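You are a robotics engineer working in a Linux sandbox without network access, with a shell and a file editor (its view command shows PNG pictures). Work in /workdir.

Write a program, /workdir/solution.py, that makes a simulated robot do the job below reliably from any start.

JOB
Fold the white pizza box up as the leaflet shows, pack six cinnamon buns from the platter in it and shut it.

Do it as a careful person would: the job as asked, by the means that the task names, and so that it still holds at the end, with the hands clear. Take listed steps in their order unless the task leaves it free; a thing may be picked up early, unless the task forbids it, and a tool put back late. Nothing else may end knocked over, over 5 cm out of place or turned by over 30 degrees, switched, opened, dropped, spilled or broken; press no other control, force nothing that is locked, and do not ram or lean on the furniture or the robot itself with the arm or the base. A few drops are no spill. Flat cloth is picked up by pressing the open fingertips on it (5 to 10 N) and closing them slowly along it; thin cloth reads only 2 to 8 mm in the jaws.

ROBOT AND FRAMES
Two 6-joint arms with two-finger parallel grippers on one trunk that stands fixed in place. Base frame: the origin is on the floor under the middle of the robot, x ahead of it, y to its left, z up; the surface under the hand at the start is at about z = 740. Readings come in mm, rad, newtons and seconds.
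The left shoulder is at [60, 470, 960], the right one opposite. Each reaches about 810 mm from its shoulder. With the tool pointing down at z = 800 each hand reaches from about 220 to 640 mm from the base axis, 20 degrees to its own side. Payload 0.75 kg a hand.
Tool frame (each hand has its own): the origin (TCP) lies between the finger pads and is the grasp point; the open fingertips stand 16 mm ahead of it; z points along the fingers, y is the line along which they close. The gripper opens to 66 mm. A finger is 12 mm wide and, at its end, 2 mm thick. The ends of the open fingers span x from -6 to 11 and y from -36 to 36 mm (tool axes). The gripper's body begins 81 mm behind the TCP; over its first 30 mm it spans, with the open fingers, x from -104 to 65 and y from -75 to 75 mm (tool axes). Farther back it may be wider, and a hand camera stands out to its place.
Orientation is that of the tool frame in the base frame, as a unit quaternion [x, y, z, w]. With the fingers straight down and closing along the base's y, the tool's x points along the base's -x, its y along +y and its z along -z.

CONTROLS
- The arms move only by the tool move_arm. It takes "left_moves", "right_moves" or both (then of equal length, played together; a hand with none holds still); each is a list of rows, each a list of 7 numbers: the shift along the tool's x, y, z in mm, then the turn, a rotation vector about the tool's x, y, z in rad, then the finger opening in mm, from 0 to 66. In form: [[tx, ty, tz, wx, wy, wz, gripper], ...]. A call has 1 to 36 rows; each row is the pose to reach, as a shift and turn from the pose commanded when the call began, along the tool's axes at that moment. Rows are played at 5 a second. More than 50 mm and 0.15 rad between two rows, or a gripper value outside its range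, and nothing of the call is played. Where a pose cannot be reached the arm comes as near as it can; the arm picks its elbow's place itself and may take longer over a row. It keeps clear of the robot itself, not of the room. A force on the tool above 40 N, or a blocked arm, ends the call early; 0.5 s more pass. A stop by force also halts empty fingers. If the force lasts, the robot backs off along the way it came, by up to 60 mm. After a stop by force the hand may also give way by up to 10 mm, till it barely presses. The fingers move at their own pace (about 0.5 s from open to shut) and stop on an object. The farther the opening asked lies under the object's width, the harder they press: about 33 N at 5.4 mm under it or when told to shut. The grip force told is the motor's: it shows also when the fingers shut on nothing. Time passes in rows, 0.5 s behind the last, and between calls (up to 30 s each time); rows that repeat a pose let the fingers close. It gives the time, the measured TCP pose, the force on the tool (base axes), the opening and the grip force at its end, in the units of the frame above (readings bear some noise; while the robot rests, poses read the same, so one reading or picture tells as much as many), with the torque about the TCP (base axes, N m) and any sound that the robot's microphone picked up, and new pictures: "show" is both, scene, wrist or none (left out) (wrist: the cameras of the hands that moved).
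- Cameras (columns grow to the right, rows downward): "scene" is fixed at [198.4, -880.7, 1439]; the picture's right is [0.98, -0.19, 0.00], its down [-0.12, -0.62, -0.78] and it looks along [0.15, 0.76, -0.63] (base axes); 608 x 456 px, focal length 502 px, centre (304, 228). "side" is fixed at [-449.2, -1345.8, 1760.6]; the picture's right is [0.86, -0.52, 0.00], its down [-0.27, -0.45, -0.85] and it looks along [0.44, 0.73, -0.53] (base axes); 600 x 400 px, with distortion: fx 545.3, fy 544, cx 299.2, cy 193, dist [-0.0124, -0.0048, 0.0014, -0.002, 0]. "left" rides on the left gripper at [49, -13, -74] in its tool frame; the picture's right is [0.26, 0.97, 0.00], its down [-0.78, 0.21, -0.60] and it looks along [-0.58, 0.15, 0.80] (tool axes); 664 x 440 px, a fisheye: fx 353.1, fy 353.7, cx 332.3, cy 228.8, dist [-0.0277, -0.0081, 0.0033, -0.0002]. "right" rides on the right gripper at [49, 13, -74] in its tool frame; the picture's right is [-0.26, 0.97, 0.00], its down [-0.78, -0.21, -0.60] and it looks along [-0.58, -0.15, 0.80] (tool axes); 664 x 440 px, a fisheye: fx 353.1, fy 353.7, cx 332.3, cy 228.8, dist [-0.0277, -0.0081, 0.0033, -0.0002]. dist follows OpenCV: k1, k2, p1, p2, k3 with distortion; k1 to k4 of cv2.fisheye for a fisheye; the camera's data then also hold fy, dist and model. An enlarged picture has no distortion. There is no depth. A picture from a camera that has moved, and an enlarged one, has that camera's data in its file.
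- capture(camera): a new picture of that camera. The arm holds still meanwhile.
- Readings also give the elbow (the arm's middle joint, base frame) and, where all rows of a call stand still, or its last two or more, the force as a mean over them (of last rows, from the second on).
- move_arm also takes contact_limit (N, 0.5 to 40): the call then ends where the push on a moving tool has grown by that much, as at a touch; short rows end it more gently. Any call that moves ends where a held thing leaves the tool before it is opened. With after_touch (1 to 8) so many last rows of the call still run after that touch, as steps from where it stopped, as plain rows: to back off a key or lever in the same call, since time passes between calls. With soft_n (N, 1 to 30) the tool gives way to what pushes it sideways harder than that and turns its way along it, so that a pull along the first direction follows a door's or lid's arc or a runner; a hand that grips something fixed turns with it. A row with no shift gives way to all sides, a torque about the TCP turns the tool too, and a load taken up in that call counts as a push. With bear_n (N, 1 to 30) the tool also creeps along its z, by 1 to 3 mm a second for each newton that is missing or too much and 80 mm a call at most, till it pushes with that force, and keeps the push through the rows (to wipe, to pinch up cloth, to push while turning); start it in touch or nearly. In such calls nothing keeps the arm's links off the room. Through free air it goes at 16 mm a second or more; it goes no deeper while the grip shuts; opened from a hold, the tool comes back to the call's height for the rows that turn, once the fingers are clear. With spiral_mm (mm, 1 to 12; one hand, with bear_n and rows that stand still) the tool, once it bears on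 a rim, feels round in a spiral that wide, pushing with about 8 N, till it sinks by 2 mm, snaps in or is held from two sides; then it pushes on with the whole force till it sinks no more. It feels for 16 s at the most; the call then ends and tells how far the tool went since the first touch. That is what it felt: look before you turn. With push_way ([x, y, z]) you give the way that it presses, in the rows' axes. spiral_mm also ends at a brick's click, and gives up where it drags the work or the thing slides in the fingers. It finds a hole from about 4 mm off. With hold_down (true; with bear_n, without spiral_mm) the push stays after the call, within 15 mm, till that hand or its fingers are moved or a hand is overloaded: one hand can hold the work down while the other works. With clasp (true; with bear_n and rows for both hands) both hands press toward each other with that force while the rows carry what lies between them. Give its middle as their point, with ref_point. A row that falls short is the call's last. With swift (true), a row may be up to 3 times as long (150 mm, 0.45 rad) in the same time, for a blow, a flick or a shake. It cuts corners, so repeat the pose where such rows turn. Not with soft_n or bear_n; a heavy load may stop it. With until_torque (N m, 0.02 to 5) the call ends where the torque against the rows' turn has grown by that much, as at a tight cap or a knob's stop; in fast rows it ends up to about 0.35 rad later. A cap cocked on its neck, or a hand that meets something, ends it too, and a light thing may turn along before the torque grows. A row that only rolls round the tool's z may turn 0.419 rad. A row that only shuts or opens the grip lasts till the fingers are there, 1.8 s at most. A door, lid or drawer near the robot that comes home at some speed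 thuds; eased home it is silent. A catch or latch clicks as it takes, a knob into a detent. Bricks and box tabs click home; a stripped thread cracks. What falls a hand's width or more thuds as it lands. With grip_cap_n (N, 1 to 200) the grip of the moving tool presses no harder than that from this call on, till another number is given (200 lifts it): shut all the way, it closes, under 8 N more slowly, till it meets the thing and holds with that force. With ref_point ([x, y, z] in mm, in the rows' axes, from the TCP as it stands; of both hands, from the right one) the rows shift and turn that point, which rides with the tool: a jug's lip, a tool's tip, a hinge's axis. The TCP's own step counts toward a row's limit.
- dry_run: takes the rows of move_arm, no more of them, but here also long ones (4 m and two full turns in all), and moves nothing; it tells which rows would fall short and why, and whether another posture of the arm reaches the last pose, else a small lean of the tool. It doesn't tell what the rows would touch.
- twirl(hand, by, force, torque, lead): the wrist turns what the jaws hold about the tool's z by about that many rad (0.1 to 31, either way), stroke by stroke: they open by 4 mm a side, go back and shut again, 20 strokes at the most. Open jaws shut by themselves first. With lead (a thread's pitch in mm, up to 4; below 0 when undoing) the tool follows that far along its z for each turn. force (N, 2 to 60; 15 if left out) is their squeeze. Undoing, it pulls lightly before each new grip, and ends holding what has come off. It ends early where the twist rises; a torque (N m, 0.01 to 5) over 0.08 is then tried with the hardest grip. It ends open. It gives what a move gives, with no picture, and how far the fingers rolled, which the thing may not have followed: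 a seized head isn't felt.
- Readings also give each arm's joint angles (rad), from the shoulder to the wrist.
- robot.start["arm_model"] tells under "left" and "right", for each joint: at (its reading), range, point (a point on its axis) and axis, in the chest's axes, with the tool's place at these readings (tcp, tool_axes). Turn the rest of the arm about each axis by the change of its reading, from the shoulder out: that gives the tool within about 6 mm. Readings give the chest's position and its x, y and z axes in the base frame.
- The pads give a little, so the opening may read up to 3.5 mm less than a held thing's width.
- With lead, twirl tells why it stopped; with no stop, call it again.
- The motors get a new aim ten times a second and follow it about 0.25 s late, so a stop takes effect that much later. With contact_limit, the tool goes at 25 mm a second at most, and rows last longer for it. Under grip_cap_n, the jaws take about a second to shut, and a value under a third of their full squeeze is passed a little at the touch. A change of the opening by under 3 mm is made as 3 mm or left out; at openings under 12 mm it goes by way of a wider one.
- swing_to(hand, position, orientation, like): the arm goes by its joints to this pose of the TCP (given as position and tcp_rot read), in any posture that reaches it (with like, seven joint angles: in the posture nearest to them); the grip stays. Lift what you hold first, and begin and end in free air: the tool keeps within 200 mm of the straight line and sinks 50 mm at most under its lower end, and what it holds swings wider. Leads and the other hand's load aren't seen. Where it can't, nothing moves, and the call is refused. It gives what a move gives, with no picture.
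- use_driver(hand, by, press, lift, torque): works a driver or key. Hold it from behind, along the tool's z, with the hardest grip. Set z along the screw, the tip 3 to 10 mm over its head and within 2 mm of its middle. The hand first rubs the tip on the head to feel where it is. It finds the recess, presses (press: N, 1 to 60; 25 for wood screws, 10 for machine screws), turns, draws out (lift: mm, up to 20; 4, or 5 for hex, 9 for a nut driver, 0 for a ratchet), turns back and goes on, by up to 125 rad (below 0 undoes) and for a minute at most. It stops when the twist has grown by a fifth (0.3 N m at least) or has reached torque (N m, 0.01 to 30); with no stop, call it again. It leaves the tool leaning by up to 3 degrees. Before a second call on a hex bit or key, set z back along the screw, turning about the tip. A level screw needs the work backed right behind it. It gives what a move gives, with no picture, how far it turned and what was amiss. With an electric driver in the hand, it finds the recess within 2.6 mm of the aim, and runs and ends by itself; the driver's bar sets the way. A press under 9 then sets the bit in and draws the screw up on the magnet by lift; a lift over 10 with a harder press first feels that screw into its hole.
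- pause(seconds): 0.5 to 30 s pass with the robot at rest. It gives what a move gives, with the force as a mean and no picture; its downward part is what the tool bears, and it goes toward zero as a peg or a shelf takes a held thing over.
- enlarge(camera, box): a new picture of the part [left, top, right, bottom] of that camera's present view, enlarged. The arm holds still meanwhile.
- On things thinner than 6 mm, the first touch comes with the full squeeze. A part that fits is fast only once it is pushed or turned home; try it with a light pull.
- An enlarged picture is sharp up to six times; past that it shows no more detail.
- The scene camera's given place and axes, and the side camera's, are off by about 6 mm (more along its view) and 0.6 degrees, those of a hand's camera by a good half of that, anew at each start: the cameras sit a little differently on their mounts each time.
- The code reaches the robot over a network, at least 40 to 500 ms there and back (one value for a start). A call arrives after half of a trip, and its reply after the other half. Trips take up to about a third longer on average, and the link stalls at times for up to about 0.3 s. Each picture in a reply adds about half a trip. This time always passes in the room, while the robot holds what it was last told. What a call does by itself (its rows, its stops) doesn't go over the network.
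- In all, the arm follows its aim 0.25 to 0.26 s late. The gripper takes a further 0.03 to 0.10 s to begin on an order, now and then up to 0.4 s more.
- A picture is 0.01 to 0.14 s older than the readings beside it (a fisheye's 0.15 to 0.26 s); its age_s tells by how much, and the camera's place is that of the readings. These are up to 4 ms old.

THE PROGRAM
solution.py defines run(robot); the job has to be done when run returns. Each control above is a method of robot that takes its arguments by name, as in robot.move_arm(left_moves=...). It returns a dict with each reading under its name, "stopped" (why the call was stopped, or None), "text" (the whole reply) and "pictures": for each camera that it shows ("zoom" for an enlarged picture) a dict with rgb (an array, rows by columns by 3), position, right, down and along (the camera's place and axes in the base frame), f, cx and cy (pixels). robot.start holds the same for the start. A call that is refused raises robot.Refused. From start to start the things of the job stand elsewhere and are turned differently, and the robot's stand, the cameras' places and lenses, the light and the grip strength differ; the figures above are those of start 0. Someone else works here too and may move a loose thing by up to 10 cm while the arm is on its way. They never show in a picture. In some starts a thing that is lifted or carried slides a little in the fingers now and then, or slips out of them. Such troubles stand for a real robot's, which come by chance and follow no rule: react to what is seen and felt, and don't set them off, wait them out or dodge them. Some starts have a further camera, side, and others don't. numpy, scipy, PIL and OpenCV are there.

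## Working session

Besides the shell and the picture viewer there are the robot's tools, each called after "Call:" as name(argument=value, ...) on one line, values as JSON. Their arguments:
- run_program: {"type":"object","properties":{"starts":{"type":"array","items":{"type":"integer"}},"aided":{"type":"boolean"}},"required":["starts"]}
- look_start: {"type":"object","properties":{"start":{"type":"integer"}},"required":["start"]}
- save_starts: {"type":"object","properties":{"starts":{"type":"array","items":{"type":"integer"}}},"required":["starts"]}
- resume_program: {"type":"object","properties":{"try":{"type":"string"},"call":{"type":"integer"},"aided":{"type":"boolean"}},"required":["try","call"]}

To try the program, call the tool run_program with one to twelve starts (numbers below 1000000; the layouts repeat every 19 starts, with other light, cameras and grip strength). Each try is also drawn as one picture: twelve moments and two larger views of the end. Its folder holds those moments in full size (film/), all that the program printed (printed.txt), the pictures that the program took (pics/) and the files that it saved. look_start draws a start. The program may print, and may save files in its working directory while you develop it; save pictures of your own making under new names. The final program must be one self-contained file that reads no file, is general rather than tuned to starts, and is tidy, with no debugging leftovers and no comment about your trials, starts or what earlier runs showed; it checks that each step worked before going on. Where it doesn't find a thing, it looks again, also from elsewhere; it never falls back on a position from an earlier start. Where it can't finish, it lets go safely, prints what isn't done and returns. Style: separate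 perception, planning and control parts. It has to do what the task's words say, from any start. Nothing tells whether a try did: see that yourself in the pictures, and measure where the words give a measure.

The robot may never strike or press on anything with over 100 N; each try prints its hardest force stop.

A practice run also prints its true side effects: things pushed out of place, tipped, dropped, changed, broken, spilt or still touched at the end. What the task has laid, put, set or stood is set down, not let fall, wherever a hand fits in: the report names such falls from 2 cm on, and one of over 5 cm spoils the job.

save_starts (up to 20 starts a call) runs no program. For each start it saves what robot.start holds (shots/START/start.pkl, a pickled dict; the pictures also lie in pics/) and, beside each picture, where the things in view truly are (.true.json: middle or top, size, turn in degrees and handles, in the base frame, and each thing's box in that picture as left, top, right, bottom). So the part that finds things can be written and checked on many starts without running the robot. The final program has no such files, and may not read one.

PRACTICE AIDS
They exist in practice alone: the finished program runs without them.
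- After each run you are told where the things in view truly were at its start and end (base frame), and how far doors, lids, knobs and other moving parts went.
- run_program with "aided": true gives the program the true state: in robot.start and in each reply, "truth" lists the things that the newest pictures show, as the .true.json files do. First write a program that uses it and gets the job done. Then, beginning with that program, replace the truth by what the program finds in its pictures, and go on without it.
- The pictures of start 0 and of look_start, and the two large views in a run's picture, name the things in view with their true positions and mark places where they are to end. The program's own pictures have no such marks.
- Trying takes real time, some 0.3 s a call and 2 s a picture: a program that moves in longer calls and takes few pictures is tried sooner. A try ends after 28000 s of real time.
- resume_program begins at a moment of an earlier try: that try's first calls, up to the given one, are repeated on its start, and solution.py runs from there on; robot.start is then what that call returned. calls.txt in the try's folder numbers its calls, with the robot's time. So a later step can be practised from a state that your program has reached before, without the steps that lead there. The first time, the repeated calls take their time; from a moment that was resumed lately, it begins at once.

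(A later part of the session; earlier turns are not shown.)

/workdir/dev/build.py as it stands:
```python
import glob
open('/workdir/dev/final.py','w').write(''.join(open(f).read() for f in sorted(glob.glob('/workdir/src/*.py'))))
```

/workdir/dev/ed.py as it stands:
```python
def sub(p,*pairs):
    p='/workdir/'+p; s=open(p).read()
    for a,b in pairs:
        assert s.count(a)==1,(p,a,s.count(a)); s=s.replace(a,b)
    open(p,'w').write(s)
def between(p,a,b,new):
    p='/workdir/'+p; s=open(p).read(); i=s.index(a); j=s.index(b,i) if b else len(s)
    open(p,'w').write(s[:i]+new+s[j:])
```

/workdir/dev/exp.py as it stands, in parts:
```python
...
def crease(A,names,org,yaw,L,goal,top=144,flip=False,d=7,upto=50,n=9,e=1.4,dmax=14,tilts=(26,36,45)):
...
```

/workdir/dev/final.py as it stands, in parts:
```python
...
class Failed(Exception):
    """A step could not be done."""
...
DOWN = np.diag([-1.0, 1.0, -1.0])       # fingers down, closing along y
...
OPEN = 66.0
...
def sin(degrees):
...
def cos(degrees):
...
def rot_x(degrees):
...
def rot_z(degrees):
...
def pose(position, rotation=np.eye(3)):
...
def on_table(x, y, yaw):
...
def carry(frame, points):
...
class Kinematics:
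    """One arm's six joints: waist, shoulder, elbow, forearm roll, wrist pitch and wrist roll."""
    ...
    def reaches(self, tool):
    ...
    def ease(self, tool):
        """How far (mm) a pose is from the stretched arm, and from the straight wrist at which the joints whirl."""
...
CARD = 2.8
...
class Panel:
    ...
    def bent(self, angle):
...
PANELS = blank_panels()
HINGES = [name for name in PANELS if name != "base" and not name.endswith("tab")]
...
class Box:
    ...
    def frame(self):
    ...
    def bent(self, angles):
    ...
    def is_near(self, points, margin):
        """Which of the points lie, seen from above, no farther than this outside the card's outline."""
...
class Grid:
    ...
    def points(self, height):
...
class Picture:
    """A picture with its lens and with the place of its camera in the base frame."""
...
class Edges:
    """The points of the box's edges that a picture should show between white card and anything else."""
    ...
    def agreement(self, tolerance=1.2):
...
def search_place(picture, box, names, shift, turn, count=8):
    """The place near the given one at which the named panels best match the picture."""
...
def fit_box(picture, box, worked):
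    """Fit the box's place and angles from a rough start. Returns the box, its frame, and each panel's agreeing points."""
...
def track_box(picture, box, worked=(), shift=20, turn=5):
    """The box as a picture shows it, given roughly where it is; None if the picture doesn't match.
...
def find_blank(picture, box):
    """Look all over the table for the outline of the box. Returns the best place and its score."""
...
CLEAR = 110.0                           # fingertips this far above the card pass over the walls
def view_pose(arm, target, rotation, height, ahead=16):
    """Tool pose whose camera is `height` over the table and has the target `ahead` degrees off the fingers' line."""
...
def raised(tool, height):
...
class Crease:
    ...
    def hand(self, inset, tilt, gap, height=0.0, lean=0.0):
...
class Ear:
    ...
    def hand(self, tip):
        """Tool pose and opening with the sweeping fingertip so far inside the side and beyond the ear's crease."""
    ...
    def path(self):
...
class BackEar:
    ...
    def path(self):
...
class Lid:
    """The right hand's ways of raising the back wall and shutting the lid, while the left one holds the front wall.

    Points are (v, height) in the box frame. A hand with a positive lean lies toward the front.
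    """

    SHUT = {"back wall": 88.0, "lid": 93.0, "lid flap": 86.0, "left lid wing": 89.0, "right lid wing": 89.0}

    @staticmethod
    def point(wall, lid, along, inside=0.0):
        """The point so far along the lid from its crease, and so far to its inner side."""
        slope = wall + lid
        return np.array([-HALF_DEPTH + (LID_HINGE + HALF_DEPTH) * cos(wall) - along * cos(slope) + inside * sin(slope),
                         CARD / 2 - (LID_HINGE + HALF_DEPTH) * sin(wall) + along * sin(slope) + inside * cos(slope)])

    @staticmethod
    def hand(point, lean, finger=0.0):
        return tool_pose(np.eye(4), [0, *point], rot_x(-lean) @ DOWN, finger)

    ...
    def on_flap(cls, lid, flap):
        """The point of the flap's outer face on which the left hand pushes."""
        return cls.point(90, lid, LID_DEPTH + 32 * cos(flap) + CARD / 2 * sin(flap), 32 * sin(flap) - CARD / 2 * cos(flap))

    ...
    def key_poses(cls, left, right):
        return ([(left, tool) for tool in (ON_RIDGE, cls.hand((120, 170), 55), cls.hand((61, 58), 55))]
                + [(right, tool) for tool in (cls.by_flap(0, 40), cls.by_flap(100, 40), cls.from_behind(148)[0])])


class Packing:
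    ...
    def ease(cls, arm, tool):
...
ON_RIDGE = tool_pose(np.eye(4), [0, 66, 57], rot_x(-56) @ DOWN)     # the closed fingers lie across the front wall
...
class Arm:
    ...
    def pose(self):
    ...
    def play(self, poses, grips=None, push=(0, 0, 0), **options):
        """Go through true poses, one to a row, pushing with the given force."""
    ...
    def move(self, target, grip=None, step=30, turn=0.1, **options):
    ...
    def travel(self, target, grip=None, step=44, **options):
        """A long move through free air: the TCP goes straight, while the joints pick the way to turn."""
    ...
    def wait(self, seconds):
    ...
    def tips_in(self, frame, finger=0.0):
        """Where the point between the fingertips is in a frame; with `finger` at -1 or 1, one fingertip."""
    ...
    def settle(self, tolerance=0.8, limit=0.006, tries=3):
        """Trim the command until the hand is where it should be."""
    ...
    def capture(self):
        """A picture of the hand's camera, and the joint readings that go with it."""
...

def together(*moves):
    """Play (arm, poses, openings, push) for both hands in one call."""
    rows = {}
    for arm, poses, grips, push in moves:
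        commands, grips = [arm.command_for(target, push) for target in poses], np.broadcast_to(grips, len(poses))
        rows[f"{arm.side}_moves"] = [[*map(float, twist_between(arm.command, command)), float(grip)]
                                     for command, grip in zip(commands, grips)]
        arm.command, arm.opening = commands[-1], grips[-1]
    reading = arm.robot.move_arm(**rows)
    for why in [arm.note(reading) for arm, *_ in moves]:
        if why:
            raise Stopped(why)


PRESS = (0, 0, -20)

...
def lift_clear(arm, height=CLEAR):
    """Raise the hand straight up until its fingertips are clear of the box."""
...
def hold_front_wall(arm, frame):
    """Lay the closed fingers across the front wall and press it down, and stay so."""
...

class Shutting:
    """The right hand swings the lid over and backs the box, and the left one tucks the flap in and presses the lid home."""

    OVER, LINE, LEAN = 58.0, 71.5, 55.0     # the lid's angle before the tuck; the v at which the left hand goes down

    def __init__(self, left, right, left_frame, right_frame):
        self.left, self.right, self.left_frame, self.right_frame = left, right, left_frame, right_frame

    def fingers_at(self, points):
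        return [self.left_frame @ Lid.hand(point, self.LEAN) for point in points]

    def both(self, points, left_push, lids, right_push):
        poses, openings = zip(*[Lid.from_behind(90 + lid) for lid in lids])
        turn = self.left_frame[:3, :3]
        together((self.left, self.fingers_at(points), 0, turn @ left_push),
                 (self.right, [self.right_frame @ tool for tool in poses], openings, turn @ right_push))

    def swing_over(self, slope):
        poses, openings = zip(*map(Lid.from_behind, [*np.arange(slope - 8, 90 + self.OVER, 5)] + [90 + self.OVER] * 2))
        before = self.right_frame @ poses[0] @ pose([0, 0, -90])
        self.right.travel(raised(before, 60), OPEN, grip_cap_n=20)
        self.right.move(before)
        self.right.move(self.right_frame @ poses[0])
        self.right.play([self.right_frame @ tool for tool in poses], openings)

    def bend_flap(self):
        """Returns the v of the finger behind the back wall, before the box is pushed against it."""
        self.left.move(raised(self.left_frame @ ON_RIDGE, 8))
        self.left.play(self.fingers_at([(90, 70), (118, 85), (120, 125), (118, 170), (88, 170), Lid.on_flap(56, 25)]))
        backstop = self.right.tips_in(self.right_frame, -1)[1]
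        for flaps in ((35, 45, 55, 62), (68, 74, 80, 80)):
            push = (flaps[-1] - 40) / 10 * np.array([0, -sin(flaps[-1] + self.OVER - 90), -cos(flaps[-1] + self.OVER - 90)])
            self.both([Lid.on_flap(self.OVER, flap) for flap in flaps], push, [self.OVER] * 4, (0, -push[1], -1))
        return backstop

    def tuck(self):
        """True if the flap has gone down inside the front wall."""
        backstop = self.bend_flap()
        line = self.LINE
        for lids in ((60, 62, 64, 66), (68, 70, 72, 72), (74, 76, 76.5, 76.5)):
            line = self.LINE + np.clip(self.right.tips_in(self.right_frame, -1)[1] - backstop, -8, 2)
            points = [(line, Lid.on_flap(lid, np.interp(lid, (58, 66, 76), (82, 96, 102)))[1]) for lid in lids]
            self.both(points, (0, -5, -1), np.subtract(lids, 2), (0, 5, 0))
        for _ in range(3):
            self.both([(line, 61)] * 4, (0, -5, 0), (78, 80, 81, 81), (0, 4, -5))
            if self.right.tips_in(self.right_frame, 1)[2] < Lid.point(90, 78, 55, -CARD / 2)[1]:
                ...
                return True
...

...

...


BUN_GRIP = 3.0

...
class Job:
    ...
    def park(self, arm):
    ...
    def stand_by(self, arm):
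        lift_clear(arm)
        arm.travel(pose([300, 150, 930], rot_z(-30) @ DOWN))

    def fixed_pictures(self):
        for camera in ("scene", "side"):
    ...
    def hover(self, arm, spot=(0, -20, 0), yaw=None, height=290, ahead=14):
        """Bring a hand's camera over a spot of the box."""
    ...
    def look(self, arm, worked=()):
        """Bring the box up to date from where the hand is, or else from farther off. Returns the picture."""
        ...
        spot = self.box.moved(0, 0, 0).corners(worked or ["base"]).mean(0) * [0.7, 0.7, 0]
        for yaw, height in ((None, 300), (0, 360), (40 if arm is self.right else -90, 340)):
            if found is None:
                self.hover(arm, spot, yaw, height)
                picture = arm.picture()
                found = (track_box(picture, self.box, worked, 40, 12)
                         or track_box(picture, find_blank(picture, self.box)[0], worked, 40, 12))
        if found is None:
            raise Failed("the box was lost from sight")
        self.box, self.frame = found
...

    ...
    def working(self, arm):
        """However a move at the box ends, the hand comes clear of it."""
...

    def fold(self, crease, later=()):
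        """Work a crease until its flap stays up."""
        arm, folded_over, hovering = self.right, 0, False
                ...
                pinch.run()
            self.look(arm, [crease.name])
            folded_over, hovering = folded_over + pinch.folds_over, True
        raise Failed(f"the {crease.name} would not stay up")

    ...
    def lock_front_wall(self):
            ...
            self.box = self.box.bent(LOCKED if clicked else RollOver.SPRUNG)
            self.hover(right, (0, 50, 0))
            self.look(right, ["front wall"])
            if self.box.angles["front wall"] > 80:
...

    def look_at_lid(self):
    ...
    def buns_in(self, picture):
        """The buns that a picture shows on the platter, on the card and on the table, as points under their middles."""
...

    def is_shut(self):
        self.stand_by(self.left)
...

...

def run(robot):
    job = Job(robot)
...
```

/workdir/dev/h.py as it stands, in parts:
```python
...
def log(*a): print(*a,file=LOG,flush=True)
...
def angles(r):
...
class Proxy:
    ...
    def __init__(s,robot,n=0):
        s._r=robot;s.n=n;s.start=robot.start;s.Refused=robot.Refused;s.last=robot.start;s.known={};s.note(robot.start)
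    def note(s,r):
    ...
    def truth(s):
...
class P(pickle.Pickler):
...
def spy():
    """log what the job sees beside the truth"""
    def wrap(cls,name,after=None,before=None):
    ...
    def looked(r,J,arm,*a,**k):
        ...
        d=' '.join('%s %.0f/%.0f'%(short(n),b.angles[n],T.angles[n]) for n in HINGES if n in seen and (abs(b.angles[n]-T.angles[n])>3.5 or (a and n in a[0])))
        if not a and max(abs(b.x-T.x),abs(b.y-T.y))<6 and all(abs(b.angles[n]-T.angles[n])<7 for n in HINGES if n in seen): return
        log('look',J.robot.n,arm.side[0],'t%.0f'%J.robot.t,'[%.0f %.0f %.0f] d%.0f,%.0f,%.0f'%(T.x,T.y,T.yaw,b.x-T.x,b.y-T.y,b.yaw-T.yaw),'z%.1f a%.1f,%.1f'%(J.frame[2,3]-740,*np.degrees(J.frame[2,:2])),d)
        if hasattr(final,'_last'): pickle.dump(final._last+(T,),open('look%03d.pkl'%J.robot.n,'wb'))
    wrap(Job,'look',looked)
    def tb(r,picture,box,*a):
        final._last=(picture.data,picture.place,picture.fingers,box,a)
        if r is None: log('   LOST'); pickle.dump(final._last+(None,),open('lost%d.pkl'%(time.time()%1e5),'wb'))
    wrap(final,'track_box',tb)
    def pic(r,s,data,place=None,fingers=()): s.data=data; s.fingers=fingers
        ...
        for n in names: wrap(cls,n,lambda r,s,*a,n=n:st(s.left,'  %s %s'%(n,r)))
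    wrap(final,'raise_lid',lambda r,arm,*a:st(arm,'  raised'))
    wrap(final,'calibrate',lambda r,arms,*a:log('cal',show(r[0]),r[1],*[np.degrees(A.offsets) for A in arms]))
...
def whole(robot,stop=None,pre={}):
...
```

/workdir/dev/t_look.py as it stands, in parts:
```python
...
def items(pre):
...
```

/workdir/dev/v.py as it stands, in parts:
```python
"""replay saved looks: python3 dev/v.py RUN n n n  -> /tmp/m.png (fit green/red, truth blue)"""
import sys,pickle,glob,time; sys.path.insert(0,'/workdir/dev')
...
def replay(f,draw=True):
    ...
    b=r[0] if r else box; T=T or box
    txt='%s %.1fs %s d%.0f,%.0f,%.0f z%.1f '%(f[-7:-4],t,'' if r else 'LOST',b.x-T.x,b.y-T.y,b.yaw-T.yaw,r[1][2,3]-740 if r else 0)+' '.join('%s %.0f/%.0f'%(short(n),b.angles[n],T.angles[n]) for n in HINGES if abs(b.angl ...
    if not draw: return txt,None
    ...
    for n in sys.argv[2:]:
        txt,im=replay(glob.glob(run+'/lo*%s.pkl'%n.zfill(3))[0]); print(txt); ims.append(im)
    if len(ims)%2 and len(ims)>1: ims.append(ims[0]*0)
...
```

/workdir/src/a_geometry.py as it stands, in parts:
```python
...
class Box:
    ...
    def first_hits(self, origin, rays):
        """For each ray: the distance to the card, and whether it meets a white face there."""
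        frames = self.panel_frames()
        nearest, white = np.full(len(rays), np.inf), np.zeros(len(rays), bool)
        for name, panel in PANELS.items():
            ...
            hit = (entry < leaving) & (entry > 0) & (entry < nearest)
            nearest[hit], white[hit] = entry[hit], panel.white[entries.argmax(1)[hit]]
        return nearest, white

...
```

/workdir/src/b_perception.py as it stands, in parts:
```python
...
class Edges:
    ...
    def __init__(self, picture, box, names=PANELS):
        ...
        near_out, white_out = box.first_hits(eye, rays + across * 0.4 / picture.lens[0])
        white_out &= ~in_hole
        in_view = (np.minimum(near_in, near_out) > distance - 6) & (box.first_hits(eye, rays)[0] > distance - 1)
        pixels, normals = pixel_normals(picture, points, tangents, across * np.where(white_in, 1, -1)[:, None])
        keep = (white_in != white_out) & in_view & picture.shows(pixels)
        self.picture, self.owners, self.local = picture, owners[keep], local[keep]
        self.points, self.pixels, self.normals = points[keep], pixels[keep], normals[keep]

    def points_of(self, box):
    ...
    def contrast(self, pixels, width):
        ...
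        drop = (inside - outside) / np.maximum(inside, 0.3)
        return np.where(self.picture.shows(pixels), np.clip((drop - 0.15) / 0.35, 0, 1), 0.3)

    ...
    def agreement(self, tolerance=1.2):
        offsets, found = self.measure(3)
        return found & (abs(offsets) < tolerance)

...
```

View /tmp/m.png

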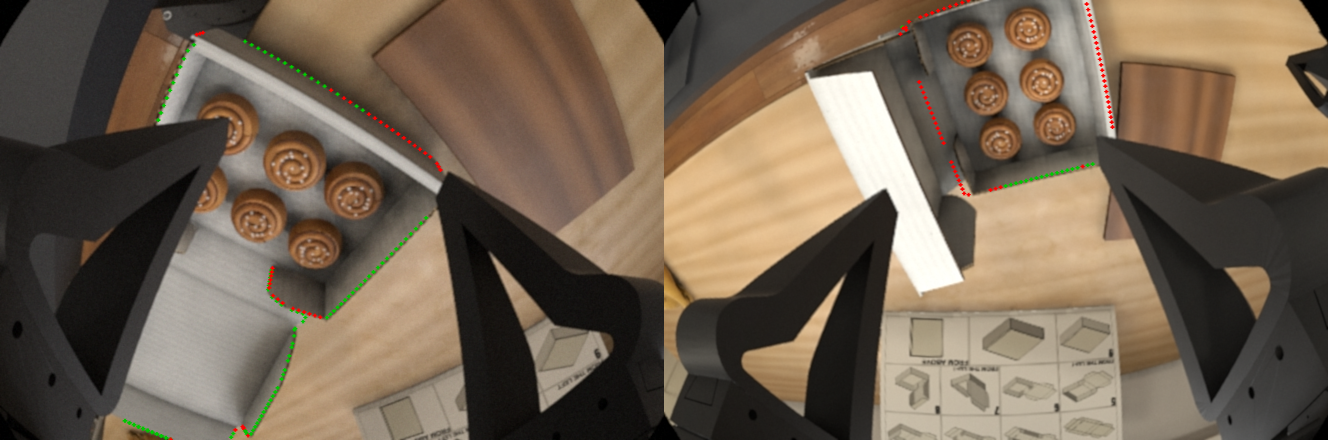

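```bash
cd /workdir; cat > /tmp/e.py <<'E'
import sys; sys.path.insert(0,'/workdir/dev')
from ed import *
between('src/d_control.py','class Shutting:','BUN_GRIP = 3.0','''class Shutting:
    """The right hand swings the lid over and stays behind the box. The left one takes the corner of lid and flap
    between its fingers, leads the flap down inside the front wall and presses the lid home."""

    OVER, LINE, LEAN = 58.0, 71.5, 42.0     # the lid's angle before the tuck; the v at which the front finger goes down
    WIDE, SNUG = 44.0, 31.0

    def __init__(self, left, right, left_frame, right_frame):
        self.left, self.right, self.left_frame, self.right_frame = left, right, left_frame, right_frame

    def lead(self, points, gaps, leans=LEAN, push=(0, 0, 0), finger=1):
        """Lead the left hand's front fingertip, or with `finger` at -1 its rear one, through points."""
        self.left.play([self.left_frame @ Lid.hand(points[k], lean, finger * gap / 2)
                        for k, gap, lean in np.broadcast(range(len(points)), gaps, leans)], gaps, push)

    def backstop(self):
        return self.right.tips_in(self.right_frame, -1)[1]

    def swing_over(self, slope):
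        poses, openings = zip(*map(Lid.from_behind, [*np.arange(slope - 8, 90 + self.OVER, 5)] + [90 + self.OVER] * 2))
        before = self.right_frame @ poses[0] @ pose([0, 0, -90])
        self.right.travel(raised(before, 60), OPEN, grip_cap_n=20)
        self.right.move(before)
        self.right.move(self.right_frame @ poses[0])
        self.right.play([self.right_frame @ tool for tool in poses], openings)

    def bend_flap(self):
        self.left.move(raised(self.left_frame @ ON_RIDGE, 8))
        self.lead([(90, 70), (118, 85), (120, 125), (118, 175)], 0, (55, 50, 46, self.LEAN))
        self.lead([(112, 178), (100, 178), (86, 174), Lid.on_flap(self.OVER, 10), Lid.on_flap(self.OVER, 10)], self.WIDE)
        self.left.settle(1.5)
        self.lead([Lid.on_flap(self.OVER, flap) for flap in range(22, 71, 8)], self.WIDE,
                  push=np.outer(np.linspace(0, 1, 7), (0, -2, -2)))

    def tuck(self):
        """True if the flap has gone down inside the front wall. The line moves back as the backstop gives."""
        backstop = self.backstop()
        self.bend_flap()
        for inward in (0, 3, 6):
            for heights, gap in (((118, 111, 105, 100), self.WIDE), ((96, 92, 87, 82), self.SNUG), ((76, 70, 66, 66), self.SNUG)):
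                line = self.LINE - inward + np.clip(self.backstop() - backstop, -8, 2)
                if not inward or gap == self.SNUG:
                    self.lead([(line, height) for height in heights], gap, push=(0, -5, -1))
            if self.left.tips_in(self.left_frame, 1)[2] < 71:
                return True
        self.lead([(line, 90), (85, 100), (110, 110), (135, 110)], self.WIDE)
        return False

    def press_home(self):
        """The rear finger stays on the lid, while the front one lets go of the flap and passes over the wall."""
        self.lead([(49, height) for height in (86, 85, 84, 83, 82, 82)], (33, 37, 41, 46, 50, 50), (39, 34, 29, 25, 22, 22),
                  finger=-1)
        self.lead([(50, height) for height in (76, 70, 65, 62)], 50, 22, (0, 0, -2), -1)
        self.right.move(raised(self.right.goal, 40), OPEN)
        lift_clear(self.right, 170)
        for force in (2, 5, 8, 12):
            self.lead([(50, 59), (50, 57.5), (50, 57.5)], 50, 22, (0, 0, -force), -1)
            if self.left.tips_in(self.left_frame, -1)[2] < 58.5:
                break
        self.left.move(raised(self.left.goal, 12), step=4)

    def run(self, slope):
        hold_front_wall(self.left, self.left_frame)
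        self.swing_over(slope)
        if self.tuck():
            self.press_home()


''')
between('src/d_control.py','def together(*moves):','PRESS = (0, 0, -20)','')
sub('src/c_planning.py',("LID_DEPTH + 32 * cos(flap) + CARD / 2 * sin(flap), 32 * sin(flap)","LID_DEPTH + 26 * cos(flap) + CARD / 2 * sin(flap), 26 * sin(flap)"),
("(ON_RIDGE, cls.hand((120, 170), 55), cls.hand((61, 58), 55))","(ON_RIDGE, cls.hand((120, 175), 42), cls.hand((73, 48), 22))"))
sub('src/e_job.py',
('''                found = (track_box(picture, self.box, worked, 40, 12)
                         or track_box(picture, find_blank(picture, self.box)[0], worked, 40, 12))
''','''                found = (track_box(picture, self.box, worked, 40, 12)
                         or track_box(picture, search_place(picture, self.box, PANELS, 120, 24, 12), worked)
                         or track_box(picture, find_blank(picture, self.box)[0], worked, 40, 12))
'''),
('''        for yaw, height in ((None, 300), (0, 360), (40 if arm is self.right else -90, 340)):
            if found is None:
                self.hover(arm, spot, yaw, height)
''','''        for share, yaw, height in ((1, None, 320), (0, None, 420), (1, 0, 380), (0, 40 if arm is self.right else -100, 380)):
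            if found is None:
                self.hover(arm, share * spot, yaw, height, 20)
'''),
('''    def fold(self, crease, later=()):
''','''    def look_at_crease(self, crease, worked=()):
        """From beyond its edge, a flap's angle shows best."""
        arm, spot = self.right, carry(self.frame @ crease.frame, [-70, 0, 0])
        lift_clear(arm)
        arm.travel(view_pose(arm, spot, (self.frame @ crease.hand(0, 0, 0))[:3, :3], 280, 16), OPEN)
        self.look(arm, worked)

    def fold(self, crease, later=()):
'''),
('''                lift_clear(arm)
                arm.travel(self.frame @ crease.hand(7, 0, OPEN, CLEAR), OPEN)
                self.look(arm)
''','''                self.look_at_crease(crease)
'''),
('''            self.look(arm, [crease.name])
            folded_over''','''            self.look_at_crease(crease, [crease.name])
            folded_over'''),
("            self.hover(right, (0, 50, 0))\n","            self.hover(right, (0, 20, 0), None, 320, 18)\n"),
)
between('src/e_job.py','    def is_shut(self):','def run(robot):','''    def look_from_the_front(self):
        """A view from before the box, where the lid is never in the left hand's way."""
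        lift_clear(self.left)
        self.left.travel(view_pose(self.left, self.box.frame[:3, 3], rot_x(-15) @ rot_z(-80) @ DOWN, 270, 20), OPEN)
        return self.left.picture()

    def is_shut(self):
        self.left.wait(3)
        picture = self.look_from_the_front()
        found = track_box(picture, self.box.bent(Lid.SHUT), ["lid"])
        if found is None or self.box.is_near(self.buns_in(picture), 0).any():
            self.box = self.box.bent(Lid.SPRUNG)
            return False
        self.box = found[0]
        return self.box.angles["back wall"] + self.box.angles["lid"] > 172

    def shut(self):
        for _ in range(4):
            slope = self.look_at_lid()
            right_frame = self.frame
            self.park(self.right)
            self.look_from_the_front()
            self.look(self.left)
            with self.working(self.left):
                with contextlib.suppress(Stopped):
                    Shutting(self.left, self.right, self.frame, right_frame).run(slope)
                lift_clear(self.right, 260)
            self.park(self.right)
            if self.is_shut():
                return
        raise Failed("the lid would not stay shut")


''')
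sub('src/c_planning.py',('''"right lid wing": 89.0}

    @staticmethod
    def point''','''"right lid wing": 89.0}
    SPRUNG = {"back wall": 45.0, "lid": 40.0, "lid flap": 55.0}

    @staticmethod
    def point'''))
E
python3 /tmp/e.py; python3 dev/build.py; python3 - <<'E'
import sys; sys.path.insert(0,'/workdir/dev')
from final import *
K=Kinematics('left')
for x,y in ((315,-105),(330,-85),(330,-140),(360,-120)):
    F=on_table(x,y,0)
    print(x,y,[ (round(K.ease(T)),K.reaches(T)) for T in [F@Lid.hand(p,l,g) for p,l,g in (((118,175),42,0),((86,174),42,22),((71,118),42,22),((71,66),42,15),((49,82),22,-25),((50,57),22,-25),((66,57),56,0))]])
E
grep -n "look_at_lid" -A4 src/e_job.py | head -8; ls runs/078_start0/pics | sort -n | tail -6
```

```text
315 -105 [(61, True), (68, True), (47, True), (31, True), (91, True), (79, True), (54, True)]
330 -85 [(68, True), (72, True), (52, True), (36, True), (89, True), (78, True), (62, True)]
330 -140 [(67, True), (78, True), (58, True), (40, True), (55, True), (57, True), (46, True)]
360 -120 [(78, True), (87, True), (68, True), (50, True), (55, True), (58, True), (57, True)]
259:    def look_at_lid(self):
260-        self.hover(self.right, (0, -150, 0), 0, 400)
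261-        self.look(self.right, ["back wall"])
262-        return self.box.angles["back wall"] + 0.75 * self.box.angles["lid"]
263-
--
275:            if self.look_at_lid() > 20:
276-                return
1135_left.json
1135_left.png
1138_right.json
1138_right.png
1167_right.json
1167_right.png
```

```bash
cd /workdir; cat > /tmp/e.py <<'E'
import sys; sys.path.insert(0,'/workdir/dev')
from ed import *
between('src/e_job.py','    def look_from_the_front(self):','def run(robot):','''    def face_front_wall(self):
        """Bring the left hand's camera before the box, where the lid is never in its way."""
        lift_clear(self.left)
        self.left.travel(view_pose(self.left, self.box.frame[:3, 3], rot_x(-15) @ rot_z(-80) @ DOWN, 270, 20), OPEN)

    def is_shut(self):
        self.face_front_wall()
        self.left.wait(3)
        picture = self.left.picture()
        found = track_box(picture, self.box.bent(Lid.SHUT), ["lid"])
        if found is None or self.box.is_near(self.buns_in(picture), 0).any():
            self.box = self.box.bent(Lid.SPRUNG)
            return False
        self.box = found[0]
        return self.box.angles["back wall"] + self.box.angles["lid"] > 172

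    def shut(self):
        for _ in range(4):
            self.face_front_wall()
            self.look(self.left, ["back wall"])
            left_frame, slope = self.frame, self.look_at_lid()
            with self.working(self.left):
                with contextlib.suppress(Stopped):
                    Shutting(self.left, self.right, left_frame, self.frame).run(slope)
                lift_clear(self.right, 260)
            if self.is_shut():
                return
        raise Failed("the lid would not stay shut")


''')
sub('dev/h.py',
("""        if not a and max(abs(b.x-T.x),abs(b.y-T.y))<6 and all(abs(b.angles[n]-T.angles[n])<7 for n in HINGES if n in seen): return
""","""        if not a and max(abs(b.x-T.x),abs(b.y-T.y))<6 and all(abs(b.angles[n]-T.angles[n])<7 for n in HINGES if n in seen): return
"""),
("""        if hasattr(final,'_last'): pickle.dump(final._last+(T,),open('look%03d.pkl'%J.robot.n,'wb'))
""",""),
("""        final._last=(picture.data,picture.place,picture.fingers,box,a)
        if r is None: log('   LOST'); pickle.dump(final._last+(None,),open('lost%d.pkl'%(time.time()%1e5),'wb'))
""","""        R=Proxy.me; f='look%04d.pkl'%R.n
        if r is None: log('   LOST',R.n)
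        if not os.path.exists(f): pickle.dump((picture.data,picture.place,picture.fingers,box,a,R.truth()),open(f,'wb'))
"""),
("        s._r=robot;s.n=n;","        Proxy.me=s;s._r=robot;s.n=n;"),
("    wrap(final,'raise_lid'","    wrap(Job,'is_shut',lambda r,J:log('is_shut',r,'%.0f+%.0f'%(J.box.angles['back wall'],J.box.angles['lid']),angles(J.robot.last)))\n    wrap(final,'raise_lid'"),
)
sub('dev/v.py',("n.zfill(3)","n.zfill(3)"),("f[-7:-4]","f[-8:-4]"))
E
python3 /tmp/e.py; python3 dev/build.py
cat > solution.py <<'E'
import sys; sys.path.insert(0,'/workdir/dev')
from h import *
spy()
_l=Shutting.lead
def lead(s,points,*a,**k):
    _l(s,points,*a,**k); L=s.left
    log('   lead','%.0f,%.0f'%tuple(points[-1]),'front %.0f,%.0f'%tuple(L.tips_in(s.left_frame,1)[1:]),'rear %.0f,%.0f'%tuple(L.tips_in(s.left_frame,-1)[1:]),'bs %.1f'%s.backstop(),'F%.0f,%.0f'%tuple(L.reading['left_force'][1:]),end='') if 0 else None
    r=L.robot.capture(camera='scene')
    log('   lead','%.0f,%.0f'%tuple(points[-1]),'front %.0f,%.0f'%tuple(L.tips_in(s.left_frame,1)[1:]),'rear %.0f,%.0f'%tuple(L.tips_in(s.left_frame,-1)[1:]),'bs %.1f'%s.backstop(),'F%.0f,%.0f'%tuple(L.reading['left_force'][1:]),angles(r))
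Shutting.lead=lead
def run(robot): whole(robot)
E
```

```text
(no output)
```

Call:
resume_program(try="078_start0", call=1065, aided=true)

```text
start 0: the program ran to its end; ended at 1970 s after 61 calls; force stops 0; side effects: none; picture: runs/079_start0/film.png
truly, at the start (base frame, mm): white pizza box middle [330.0, -150.0, 741.0], turned -173.0 degrees; cinnamon bun middle [463.0, 104.0, 762.0], turned 67.0 degrees; white pizza box inside top [330.0, -152.0, 743.0], turned -173.0 degrees; cinnamon bun middle [293.0, 98.0, 762.0], turned 159.0 degrees; cinnamon bun middle [290.0, 182.0, 762.0], turned 92.0 degrees; cinnamon bun middle [378.0, 101.0, 762.0], turned -67.0 degrees; cinnamon bun middle [375.0, 185.0, 762.0], turned -134.0 degrees; cinnamon bun middle [460.0, 187.0, 762.0], turned 0.0 degrees; platter middle [377.0, 143.0, 745.0], turned -88.0 degrees; white pizza box front wall middle [316.0, -38.0, 741.0], turned to -0.0 degrees (shut 90.0, open 0.0); white pizza box wall top middle [313.0, -8.0, 741.0], turned to -0.0 degrees (shut 90.0, open 0.0); white pizza box inner wall middle [309.0, 21.0, 741.0], turned to -0.0 degrees (shut 90.0, open 0.0); white pizza box right front ear middle [189.0, -54.0, 741.0], turned to -0.0 degrees (shut 90.0, open 0.0); white pizza box right side middle [203.0, -166.0, 741.0], turned to 0.0 degrees (shut 90.0, open 0.0); white pizza box left front ear middle [443.0, -23.0, 741.0], turned to -0.0 degrees (shut 90.0, open 0.0); white pizza box left side middle [457.0, -135.0, 741.0], turned to 0.0 degrees (shut 90.0, open 0.0)
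truly, at the end (base frame, mm): white pizza box middle [325.0, -98.0, 741.0], turned 178.0 degrees; cinnamon bun middle [384.0, -138.0, 755.0], turned 141.0 degrees; white pizza box inside top [325.0, -100.0, 743.0], turned 178.0 degrees; cinnamon bun middle [267.0, -133.0, 755.0], turned 175.0 degrees; cinnamon bun middle [324.0, -135.0, 755.0], turned -160.0 degrees; cinnamon bun middle [322.0, -75.0, 755.0], turned 61.0 degrees; white pizza box wall top middle [328.0, -15.0, 795.0], turned to 86.9 degrees (shut 90.0, open 0.0); white pizza box lid middle [325.0, -103.0, 792.0], turned to 91.4 degrees (shut 90.0, open 0.0); white pizza box back wall middle [322.0, -185.0, 768.0], turned to 90.0 degrees (shut 90.0, open 0.0); white pizza box left back ear middle [394.0, -184.0, 768.0], turned to 89.6 degrees (shut 90.0, open 0.0); white pizza box right back ear middle [250.0, -179.0, 768.0], turned to 89.6 degrees (shut 90.0, open 0.0); white pizza box front wall middle [328.0, -12.0, 768.0], turned to 89.5 degrees (shut 90.0, open 0.0); white pizza box inner wall middle [328.0, -19.0, 769.0], turned to 92.3 degrees (shut 90.0, open 0.0); white pizza box lid flap middle [328.0, -22.0, 768.0], turned to 88.8 degrees (shut 90.0, open 0.0); white pizza box left front ear middle [400.0, -17.0, 768.0], turned to 89.6 degrees (shut 90.0, open 0.0); white pizza box right front ear middle [255.0, -13.0, 768.0], turned to 89.6 degrees (shut 90.0, open 0.0)
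truly, parts that move: white pizza box front wall turns from 90 (shut) to 0 (open) degrees: -0 at the start, -0.1 to 93.1 on the way, 89.5 at the end; white pizza box wall top turns from 90 (shut) to 0 (open) degrees: -0 at the start, -0.5 to 88.7 on the way, 86.9 at the end; white pizza box inner wall turns from 90 (shut) to 0 (open) degrees: -0 at the start, -0 to 152.4 on the way, 92.3 at the end; white pizza box right front ear turns from 90 (shut) to 0 (open) degrees: -0 at the start, -9 to 101.8 on the way, 89.6 at the end; white pizza box right side turns from 90 (shut) to 0 (open) degrees: 0 at the start, 0 to 138.4 on the way, 89.4 at the end; white pizza box left front ear turns from 90 (shut) to 0 (open) degrees: -0 at the start, -10.7 to 107 on the way, 89.6 at the end; white pizza box left side turns from 90 (shut) to 0 (open) degrees: 0 at the start, 0 to 140 on the way, 89.4 at the end; white pizza box back wall turns from 90 (shut) to 0 (open) degrees: -0 at the start, -0.3 to 91 on the way, 90 at the end
```

```bash
cd /workdir; dev/G 79_0 shut 60 170; ls runs/079_start0/*.pkl
```

```text
look 1068 l t1825 [322 -102 -3] d4,3,1 
look 1071 r t1830 [322 -102 -3] d4,5,1 
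  swing_over None l t1839 e1,-2,-2 F-4,3,20 g 0.0 5.0 [322 -102 -3] lbe 82 
   lead 118,175 front 118,182 rear 118,182 bs -83.7 F-1,-6 [323 -99 -2] bw 91 l 47 lbe 105 lf 48 llw 86 rbe 105 rlw 87
   lead 74,152 front 74,157 rear 41,186 bs -83.7 F9,2 [324 -99 -2] bw 91 l 47 lbe 105 lf 60 llw 86 rbe 105 rlw 87 
   pressed l t1864 e1,2,-2 F-5,10,4 g 44.0 0.2 [324 -99 -2] bw 91 l 54 lbe 100 lf 88 llw 87 rbe 100 
   lead 72,126 front 74,124 rear 41,153 bs -83.7 F10,4 [324 -99 -2] bw 91 l 54 lbe 100 lf 89 llw 87 rbe 100 
  bend_flap None l t1864 e1,2,-2 F-5,10,4 g 44.0 0.2 [324 -99 -2] bw 91 l 54 lbe 100 lf 88 llw 87 rbe 100 
   lead 72,100 front 73,100 rear 40,129 bs -83.7 F2,5 [324 -99 -2] bw 91 l 59 lbe 96 lf 104 rbe 96 
   lead 72,82 front 72,82 rear 49,102 bs -83.7 F3,7 [324 -99 -2] bw 90 l 71 lbe 90 lf 114 rbe 90 
   lead 72,66 front 73,65 rear 50,85 bs -83.7 F2,5 [325 -99 -2] bw 90 l 78 lbe 90 lf 116 
  tuck True l t1870 e-0,2,-1 F-1,2,5 g 30.6 3.1 [325 -99 -2] bw 90 l 78 lbe 90 lf 116 
   lead 49,82 front 94,64 rear 47,83 bs -83.7 F10,3 [325 -99 -2] bw 90 l 78 lbe 90 lf 97 
   lead 50,62 front 98,40 rear 52,59 bs -83.7 F-2,4 [325 -98 -2] bw 90 l 89 lf 91 
   lead 50,58 front 99,37 rear 52,55 bs -84.9 F-1,5 [325 -98 -2] l 91 lf 89 llw 88 
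  press_home None l t1882 e0,1,1 F0,-2,-6 g 50.2 0.1 [325 -98 -2] l 91 lf 89 llw 88 
   LOST 1109
is_shut False 45+40 [325 -98 -2] l 91 lf 89 rlw 88 
   LOST 1112
   LOST 1115
   LOST 1115
   LOST 1115
   LOST 1118
   LOST 1118
   LOST 1118
   LOST 1121
   LOST 1121
   LOST 1121
   LOST 1124
   LOST 1124
   LOST 1124
final.Failed: the box was lost from sight
   zoom [325 -98 -2] bw 90 l 91 lbe 90 lf 89 rbe 90 
runs/079_start0/look1068.pkl
runs/079_start0/look1071.pkl
runs/079_start0/look1109.pkl
runs/079_start0/look1112.pkl
runs/079_start0/look1115.pkl
runs/079_start0/look1118.pkl
runs/079_start0/look1121.pkl
runs/079_start0/look1124.pkl
```

```bash
cd /workdir; python3 dev/v.py 079_start0 1109 1068 1118 1124
```

```text
1109 2.1s LOST d1,1,0 z0.0 rbe 84/90 lbe 82/90 n114 0.25
1068 1.3s  d4,3,1 z-0.3  n188 0.78
1118 3.5s LOST d1,1,0 z0.0 bw 45/90 l 40/91 lf 55/89 rbe 84/90 lbe 82/90 n185 0.19
1124 1.9s LOST d1,1,0 z0.0 bw 45/90 l 40/91 lf 55/89 rbe 84/90 lbe 82/90 n218 0.19
```

View /tmp/m.png

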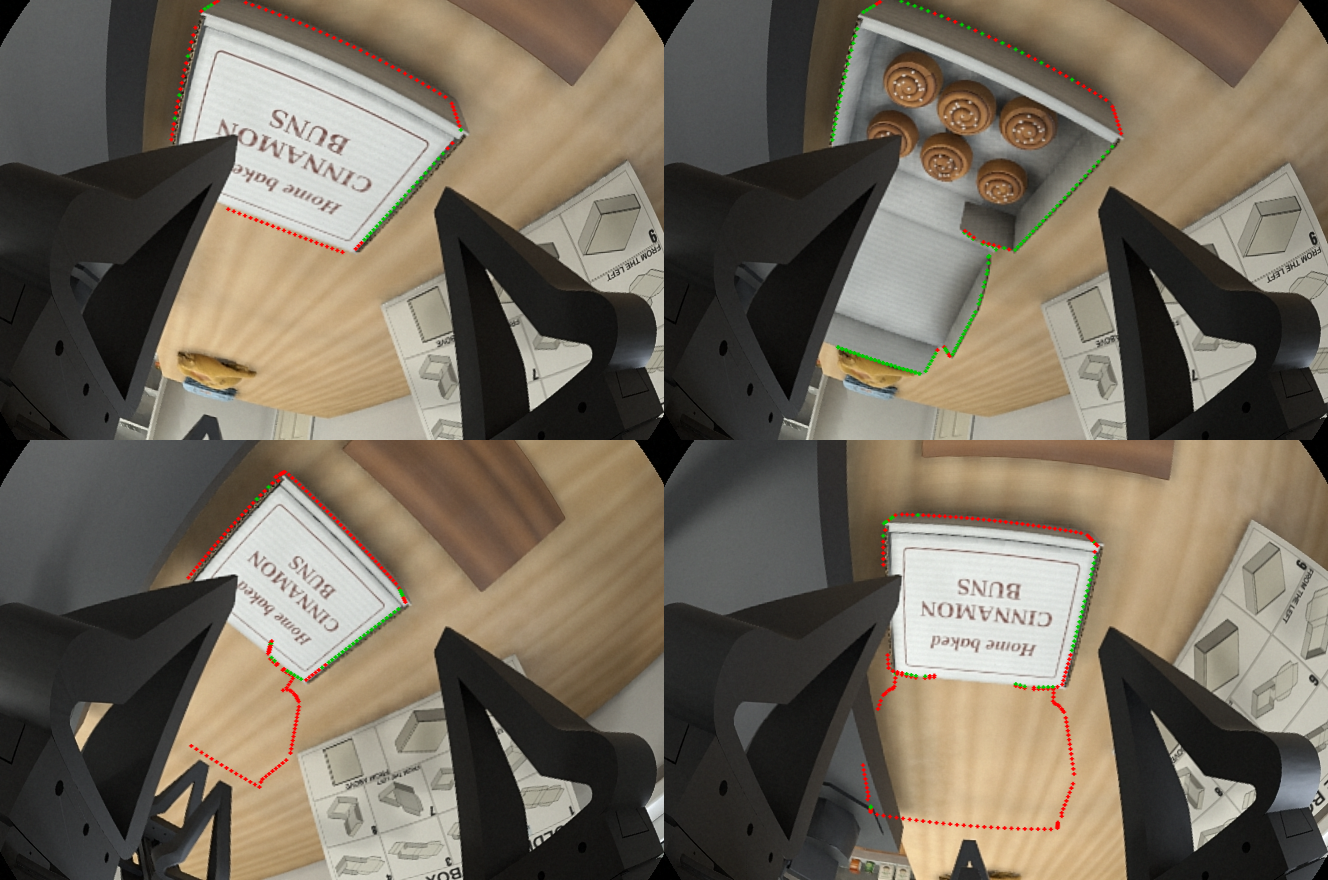

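```bash
cd /workdir; cat > /tmp/t2.py <<'E'
import sys,pickle,glob,time; sys.path.insert(0,'/workdir/dev')
from final import *
from PIL import Image
ims=[]
for n in (1109,1124):
    data,place,fingers,box,a,T=pickle.load(open('/workdir/runs/079_start0/look%d.pkl'%n,'rb'))
    box=box.bent(Lid.SHUT)
    p=Picture(data,place,fingers); s=search_place(p,box,PANELS,20,5)
    b,F,v=fit_box(p,s,['lid']); print(b.x-T.x,b.y-T.y,{k:round(b.angles[k]) for k in HINGES},{k:(len(x),int(x.sum())) for k,x in v.items() if len(x)})
    p.place=b.frame@np.linalg.inv(F)@place
    E=Edges(p,b); ag=E.agreement(); im=cv2.resize(np.ascontiguousarray(data['rgb']),None,fx=2,fy=2,interpolation=cv2.INTER_CUBIC)
    for q,g in zip(E.pixels*2+.5,ag): cv2.circle(im,(int(q[0]*16),int(q[1]*16)),26,(0,200,0) if g else (255,0,0),-1,cv2.LINE_AA,4)
    ims.append(im[0:540,310:970])
Image.fromarray(np.hstack(ims)).save('/tmp/m.png')
E
python3 /tmp/t2.py
```

```text
3.33903733781284 2.133168234813482 {'front wall': 89, 'wall top': 85, 'inner wall': 90, 'back wall': 89, 'lid': 88, 'lid flap': 86, 'right side': 88, 'right lid wing': 89, 'right front ear': 90, 'right back ear': 84, 'left side': 89, 'left lid wing': 89, 'left front ear': 90, 'left back ear': 82} {'front wall': (45, 8), 'lid': (22, 22), 'right side': (14, 10), 'right lid wing': (5, 5), 'left side': (12, 10), 'left lid wing': (16, 6)}
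2.2997948739866274 2.8482322412737915 {'front wall': 89, 'wall top': 85, 'inner wall': 90, 'back wall': 90, 'lid': 87, 'lid flap': 86, 'right side': 88, 'right lid wing': 89, 'right front ear': 90, 'right back ear': 84, 'left side': 89, 'left lid wing': 89, 'left front ear': 90, 'left back ear': 82} {'front wall': (50, 22), 'wall top': (2, 0), 'back wall': (33, 33), 'lid': (34, 32), 'right side': (10, 1), 'right lid wing': (2, 1), 'left side': (21, 21), 'left lid wing': (5, 5)}
```

View /tmp/m.png

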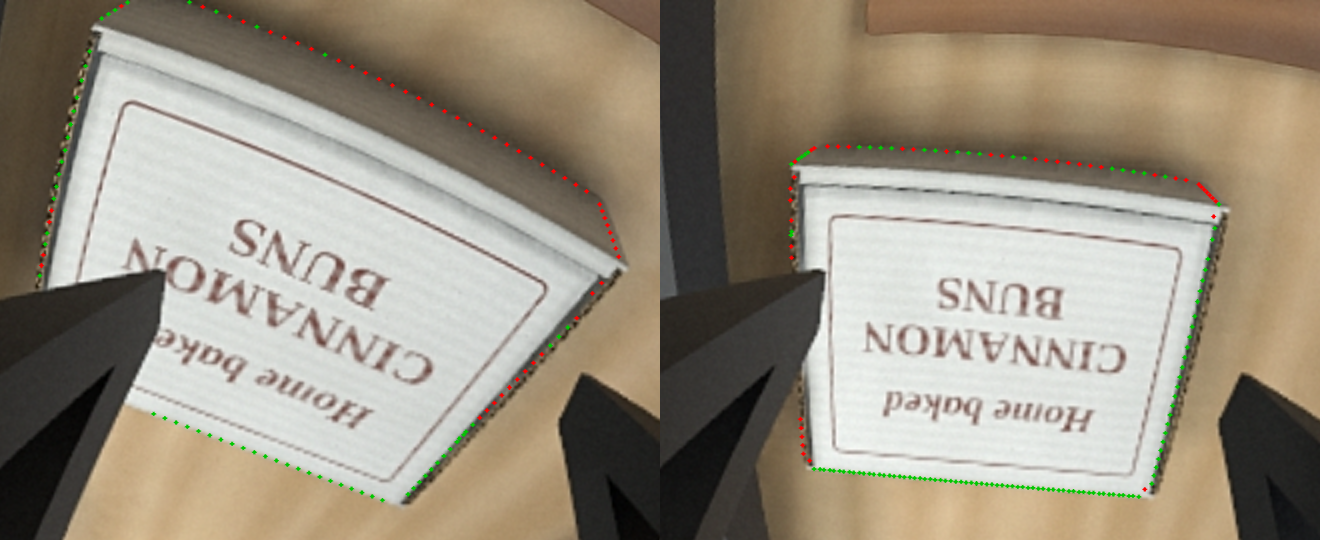

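```bash
cd /workdir; python3 dev/t_look.py 079 078 077 069 061 059 04 > /tmp/r0.txt; cp src/b_perception.py /tmp/b_2.py; cp src/a_geometry.py /tmp/a_2.py; cat > /tmp/e.py <<'E'
import sys; sys.path.insert(0,'/workdir/dev')
from ed import *
sub('src/a_geometry.py',
('''        """For each ray: the distance to the card, and whether it meets a white face there."""
''','''        """For each ray: the distance to the card, and how white it looks there. Steep outer faces may lie in shade."""
'''),
("np.full(len(rays), np.inf), np.zeros(len(rays), bool)","np.full(len(rays), np.inf), np.zeros(len(rays))"),
('''            nearest[hit], white[hit] = entry[hit], panel.white[entries.argmax(1)[hit]]
''','''            shaded = (np.arange(len(planes)) == 1) & (planes[:, 2] < 0.3)
            nearest[hit], white[hit] = entry[hit], (panel.white - shaded / 2)[entries.argmax(1)[hit]]
'''))
sub('src/b_perception.py',
("        white_out &= ~in_hole\n","        white_out *= ~in_hole\n"),
("across * np.where(white_in, 1, -1)[:, None]","across * np.where(white_in > white_out, 1, -1)[:, None]"),
("        self.picture, self.owners, self.local = picture, owners[keep], local[keep]\n",
"        self.picture, self.owners, self.local = picture, owners[keep], local[keep]\n        self.least = np.where(abs(white_in - white_out) < 1, 0.5, 0)[keep]      # what an edge at a shaded face counts if missing\n"),
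("np.clip((drop - 0.15) / 0.35, 0, 1), 0.3)","np.clip((drop - 0.15) / 0.35, 0.7 * self.least, 1), 0.3)"),
("        return found & (abs(offsets) < tolerance)","        return np.maximum(found & (abs(offsets) < tolerance), self.least)"),
)
sub('dev/v.py',("(0,200,0) if g else (255,0,0)","(0,200,0) if g==1 else (0,0,255) if g else (255,0,0)"))
E
python3 /tmp/e.py; python3 dev/build.py; python3 dev/t_look.py 079 078 077 069 061 059 04 > /tmp/r1.txt; cat /tmp/r0.txt /tmp/r1.txt
```

```text
041_12 17 340:iw 87/153 | 352:LOST | 378:fw 15/23
042_12 25 st35191:LOST
059_12 18 st40045:LOST | 698:llw 13/0 | 736:llw 13/1 | 748:llw 11/1 | 760:llw 11/1 | 784:llw 7/1
069_12 16 690:llw 35/29 | 829:bw 34/0
078_0 49 st50978:LOST | 871:d6,0 lf 7/25 | 923:bw 21/0
078_3 51 343:fw 10/18 | 784:d-6,0 | st52661:LOST
078_8 50 st51371:LOST | 938:d5,1 lf 9/24 | 982:bw 28/-0 | 1158:LOST
079_0 4 1109:LOST | 1112:LOST
bad 24 of 266 median angle err 0.4 time 1.3
041_12 17 340:iw 87/153 | 352:LOST | 378:fw 1/23
042_12 25 st35191:LOST
059_12 18 st40045:LOST | 684:d-2,-8 lf 101/92 | 698:llw 14/0 | 736:llw 13/1 | 748:llw 14/1
069_12 16 829:bw 33/0
078_0 49 st50978:LOST | 923:bw 21/0
078_3 51 343:fw 8/18 | 784:d-6,-0 | st52661:LOST
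078_8 50 st51371:LOST | st52489:LOST | 982:bw 26/-0 | 1158:LOST
079_0 4 1112:LOST
bad 20 of 266 median angle err 0.5 time 1.3
```

```bash
cd /workdir; cat > /tmp/t3.py <<'E'
import sys,pickle,glob,time; sys.path.insert(0,'/workdir/dev')
from v import *
ims=[]
for f in sys.argv[1:]:
    r,n=f.split(':'); a,b=r.split('_'); t,im=replay(glob.glob('/workdir/runs/%03d_start%s/lo*%s.pkl'%(int(a),b,n))[0]); print(t); ims.append(im)
if len(ims)%2 and len(ims)>1: ims.append(ims[0]*0)
Image.fromarray(np.vstack([np.hstack(ims[i:i+2]) for i in range(0,len(ims),2)])).save('/tmp/m.png')
E
cp /tmp/t3.py dev/vv.py; python3 dev/vv.py 78_8:52489 59_12:684 78_3:52661 78_0:50978
```

```text
2489 3.1s LOST d0,0,0 z0.0  n139 0.22
k684 2.4s  d1,-10,-1 z0.1 wt 90/84 iw 90/95 lf 101/92 lbe 91/86 n122 0.73
2661 4.4s LOST d0,0,0 z0.0  n289 0.23
0978 1.9s LOST d0,0,0 z0.0  n111 0.15
```

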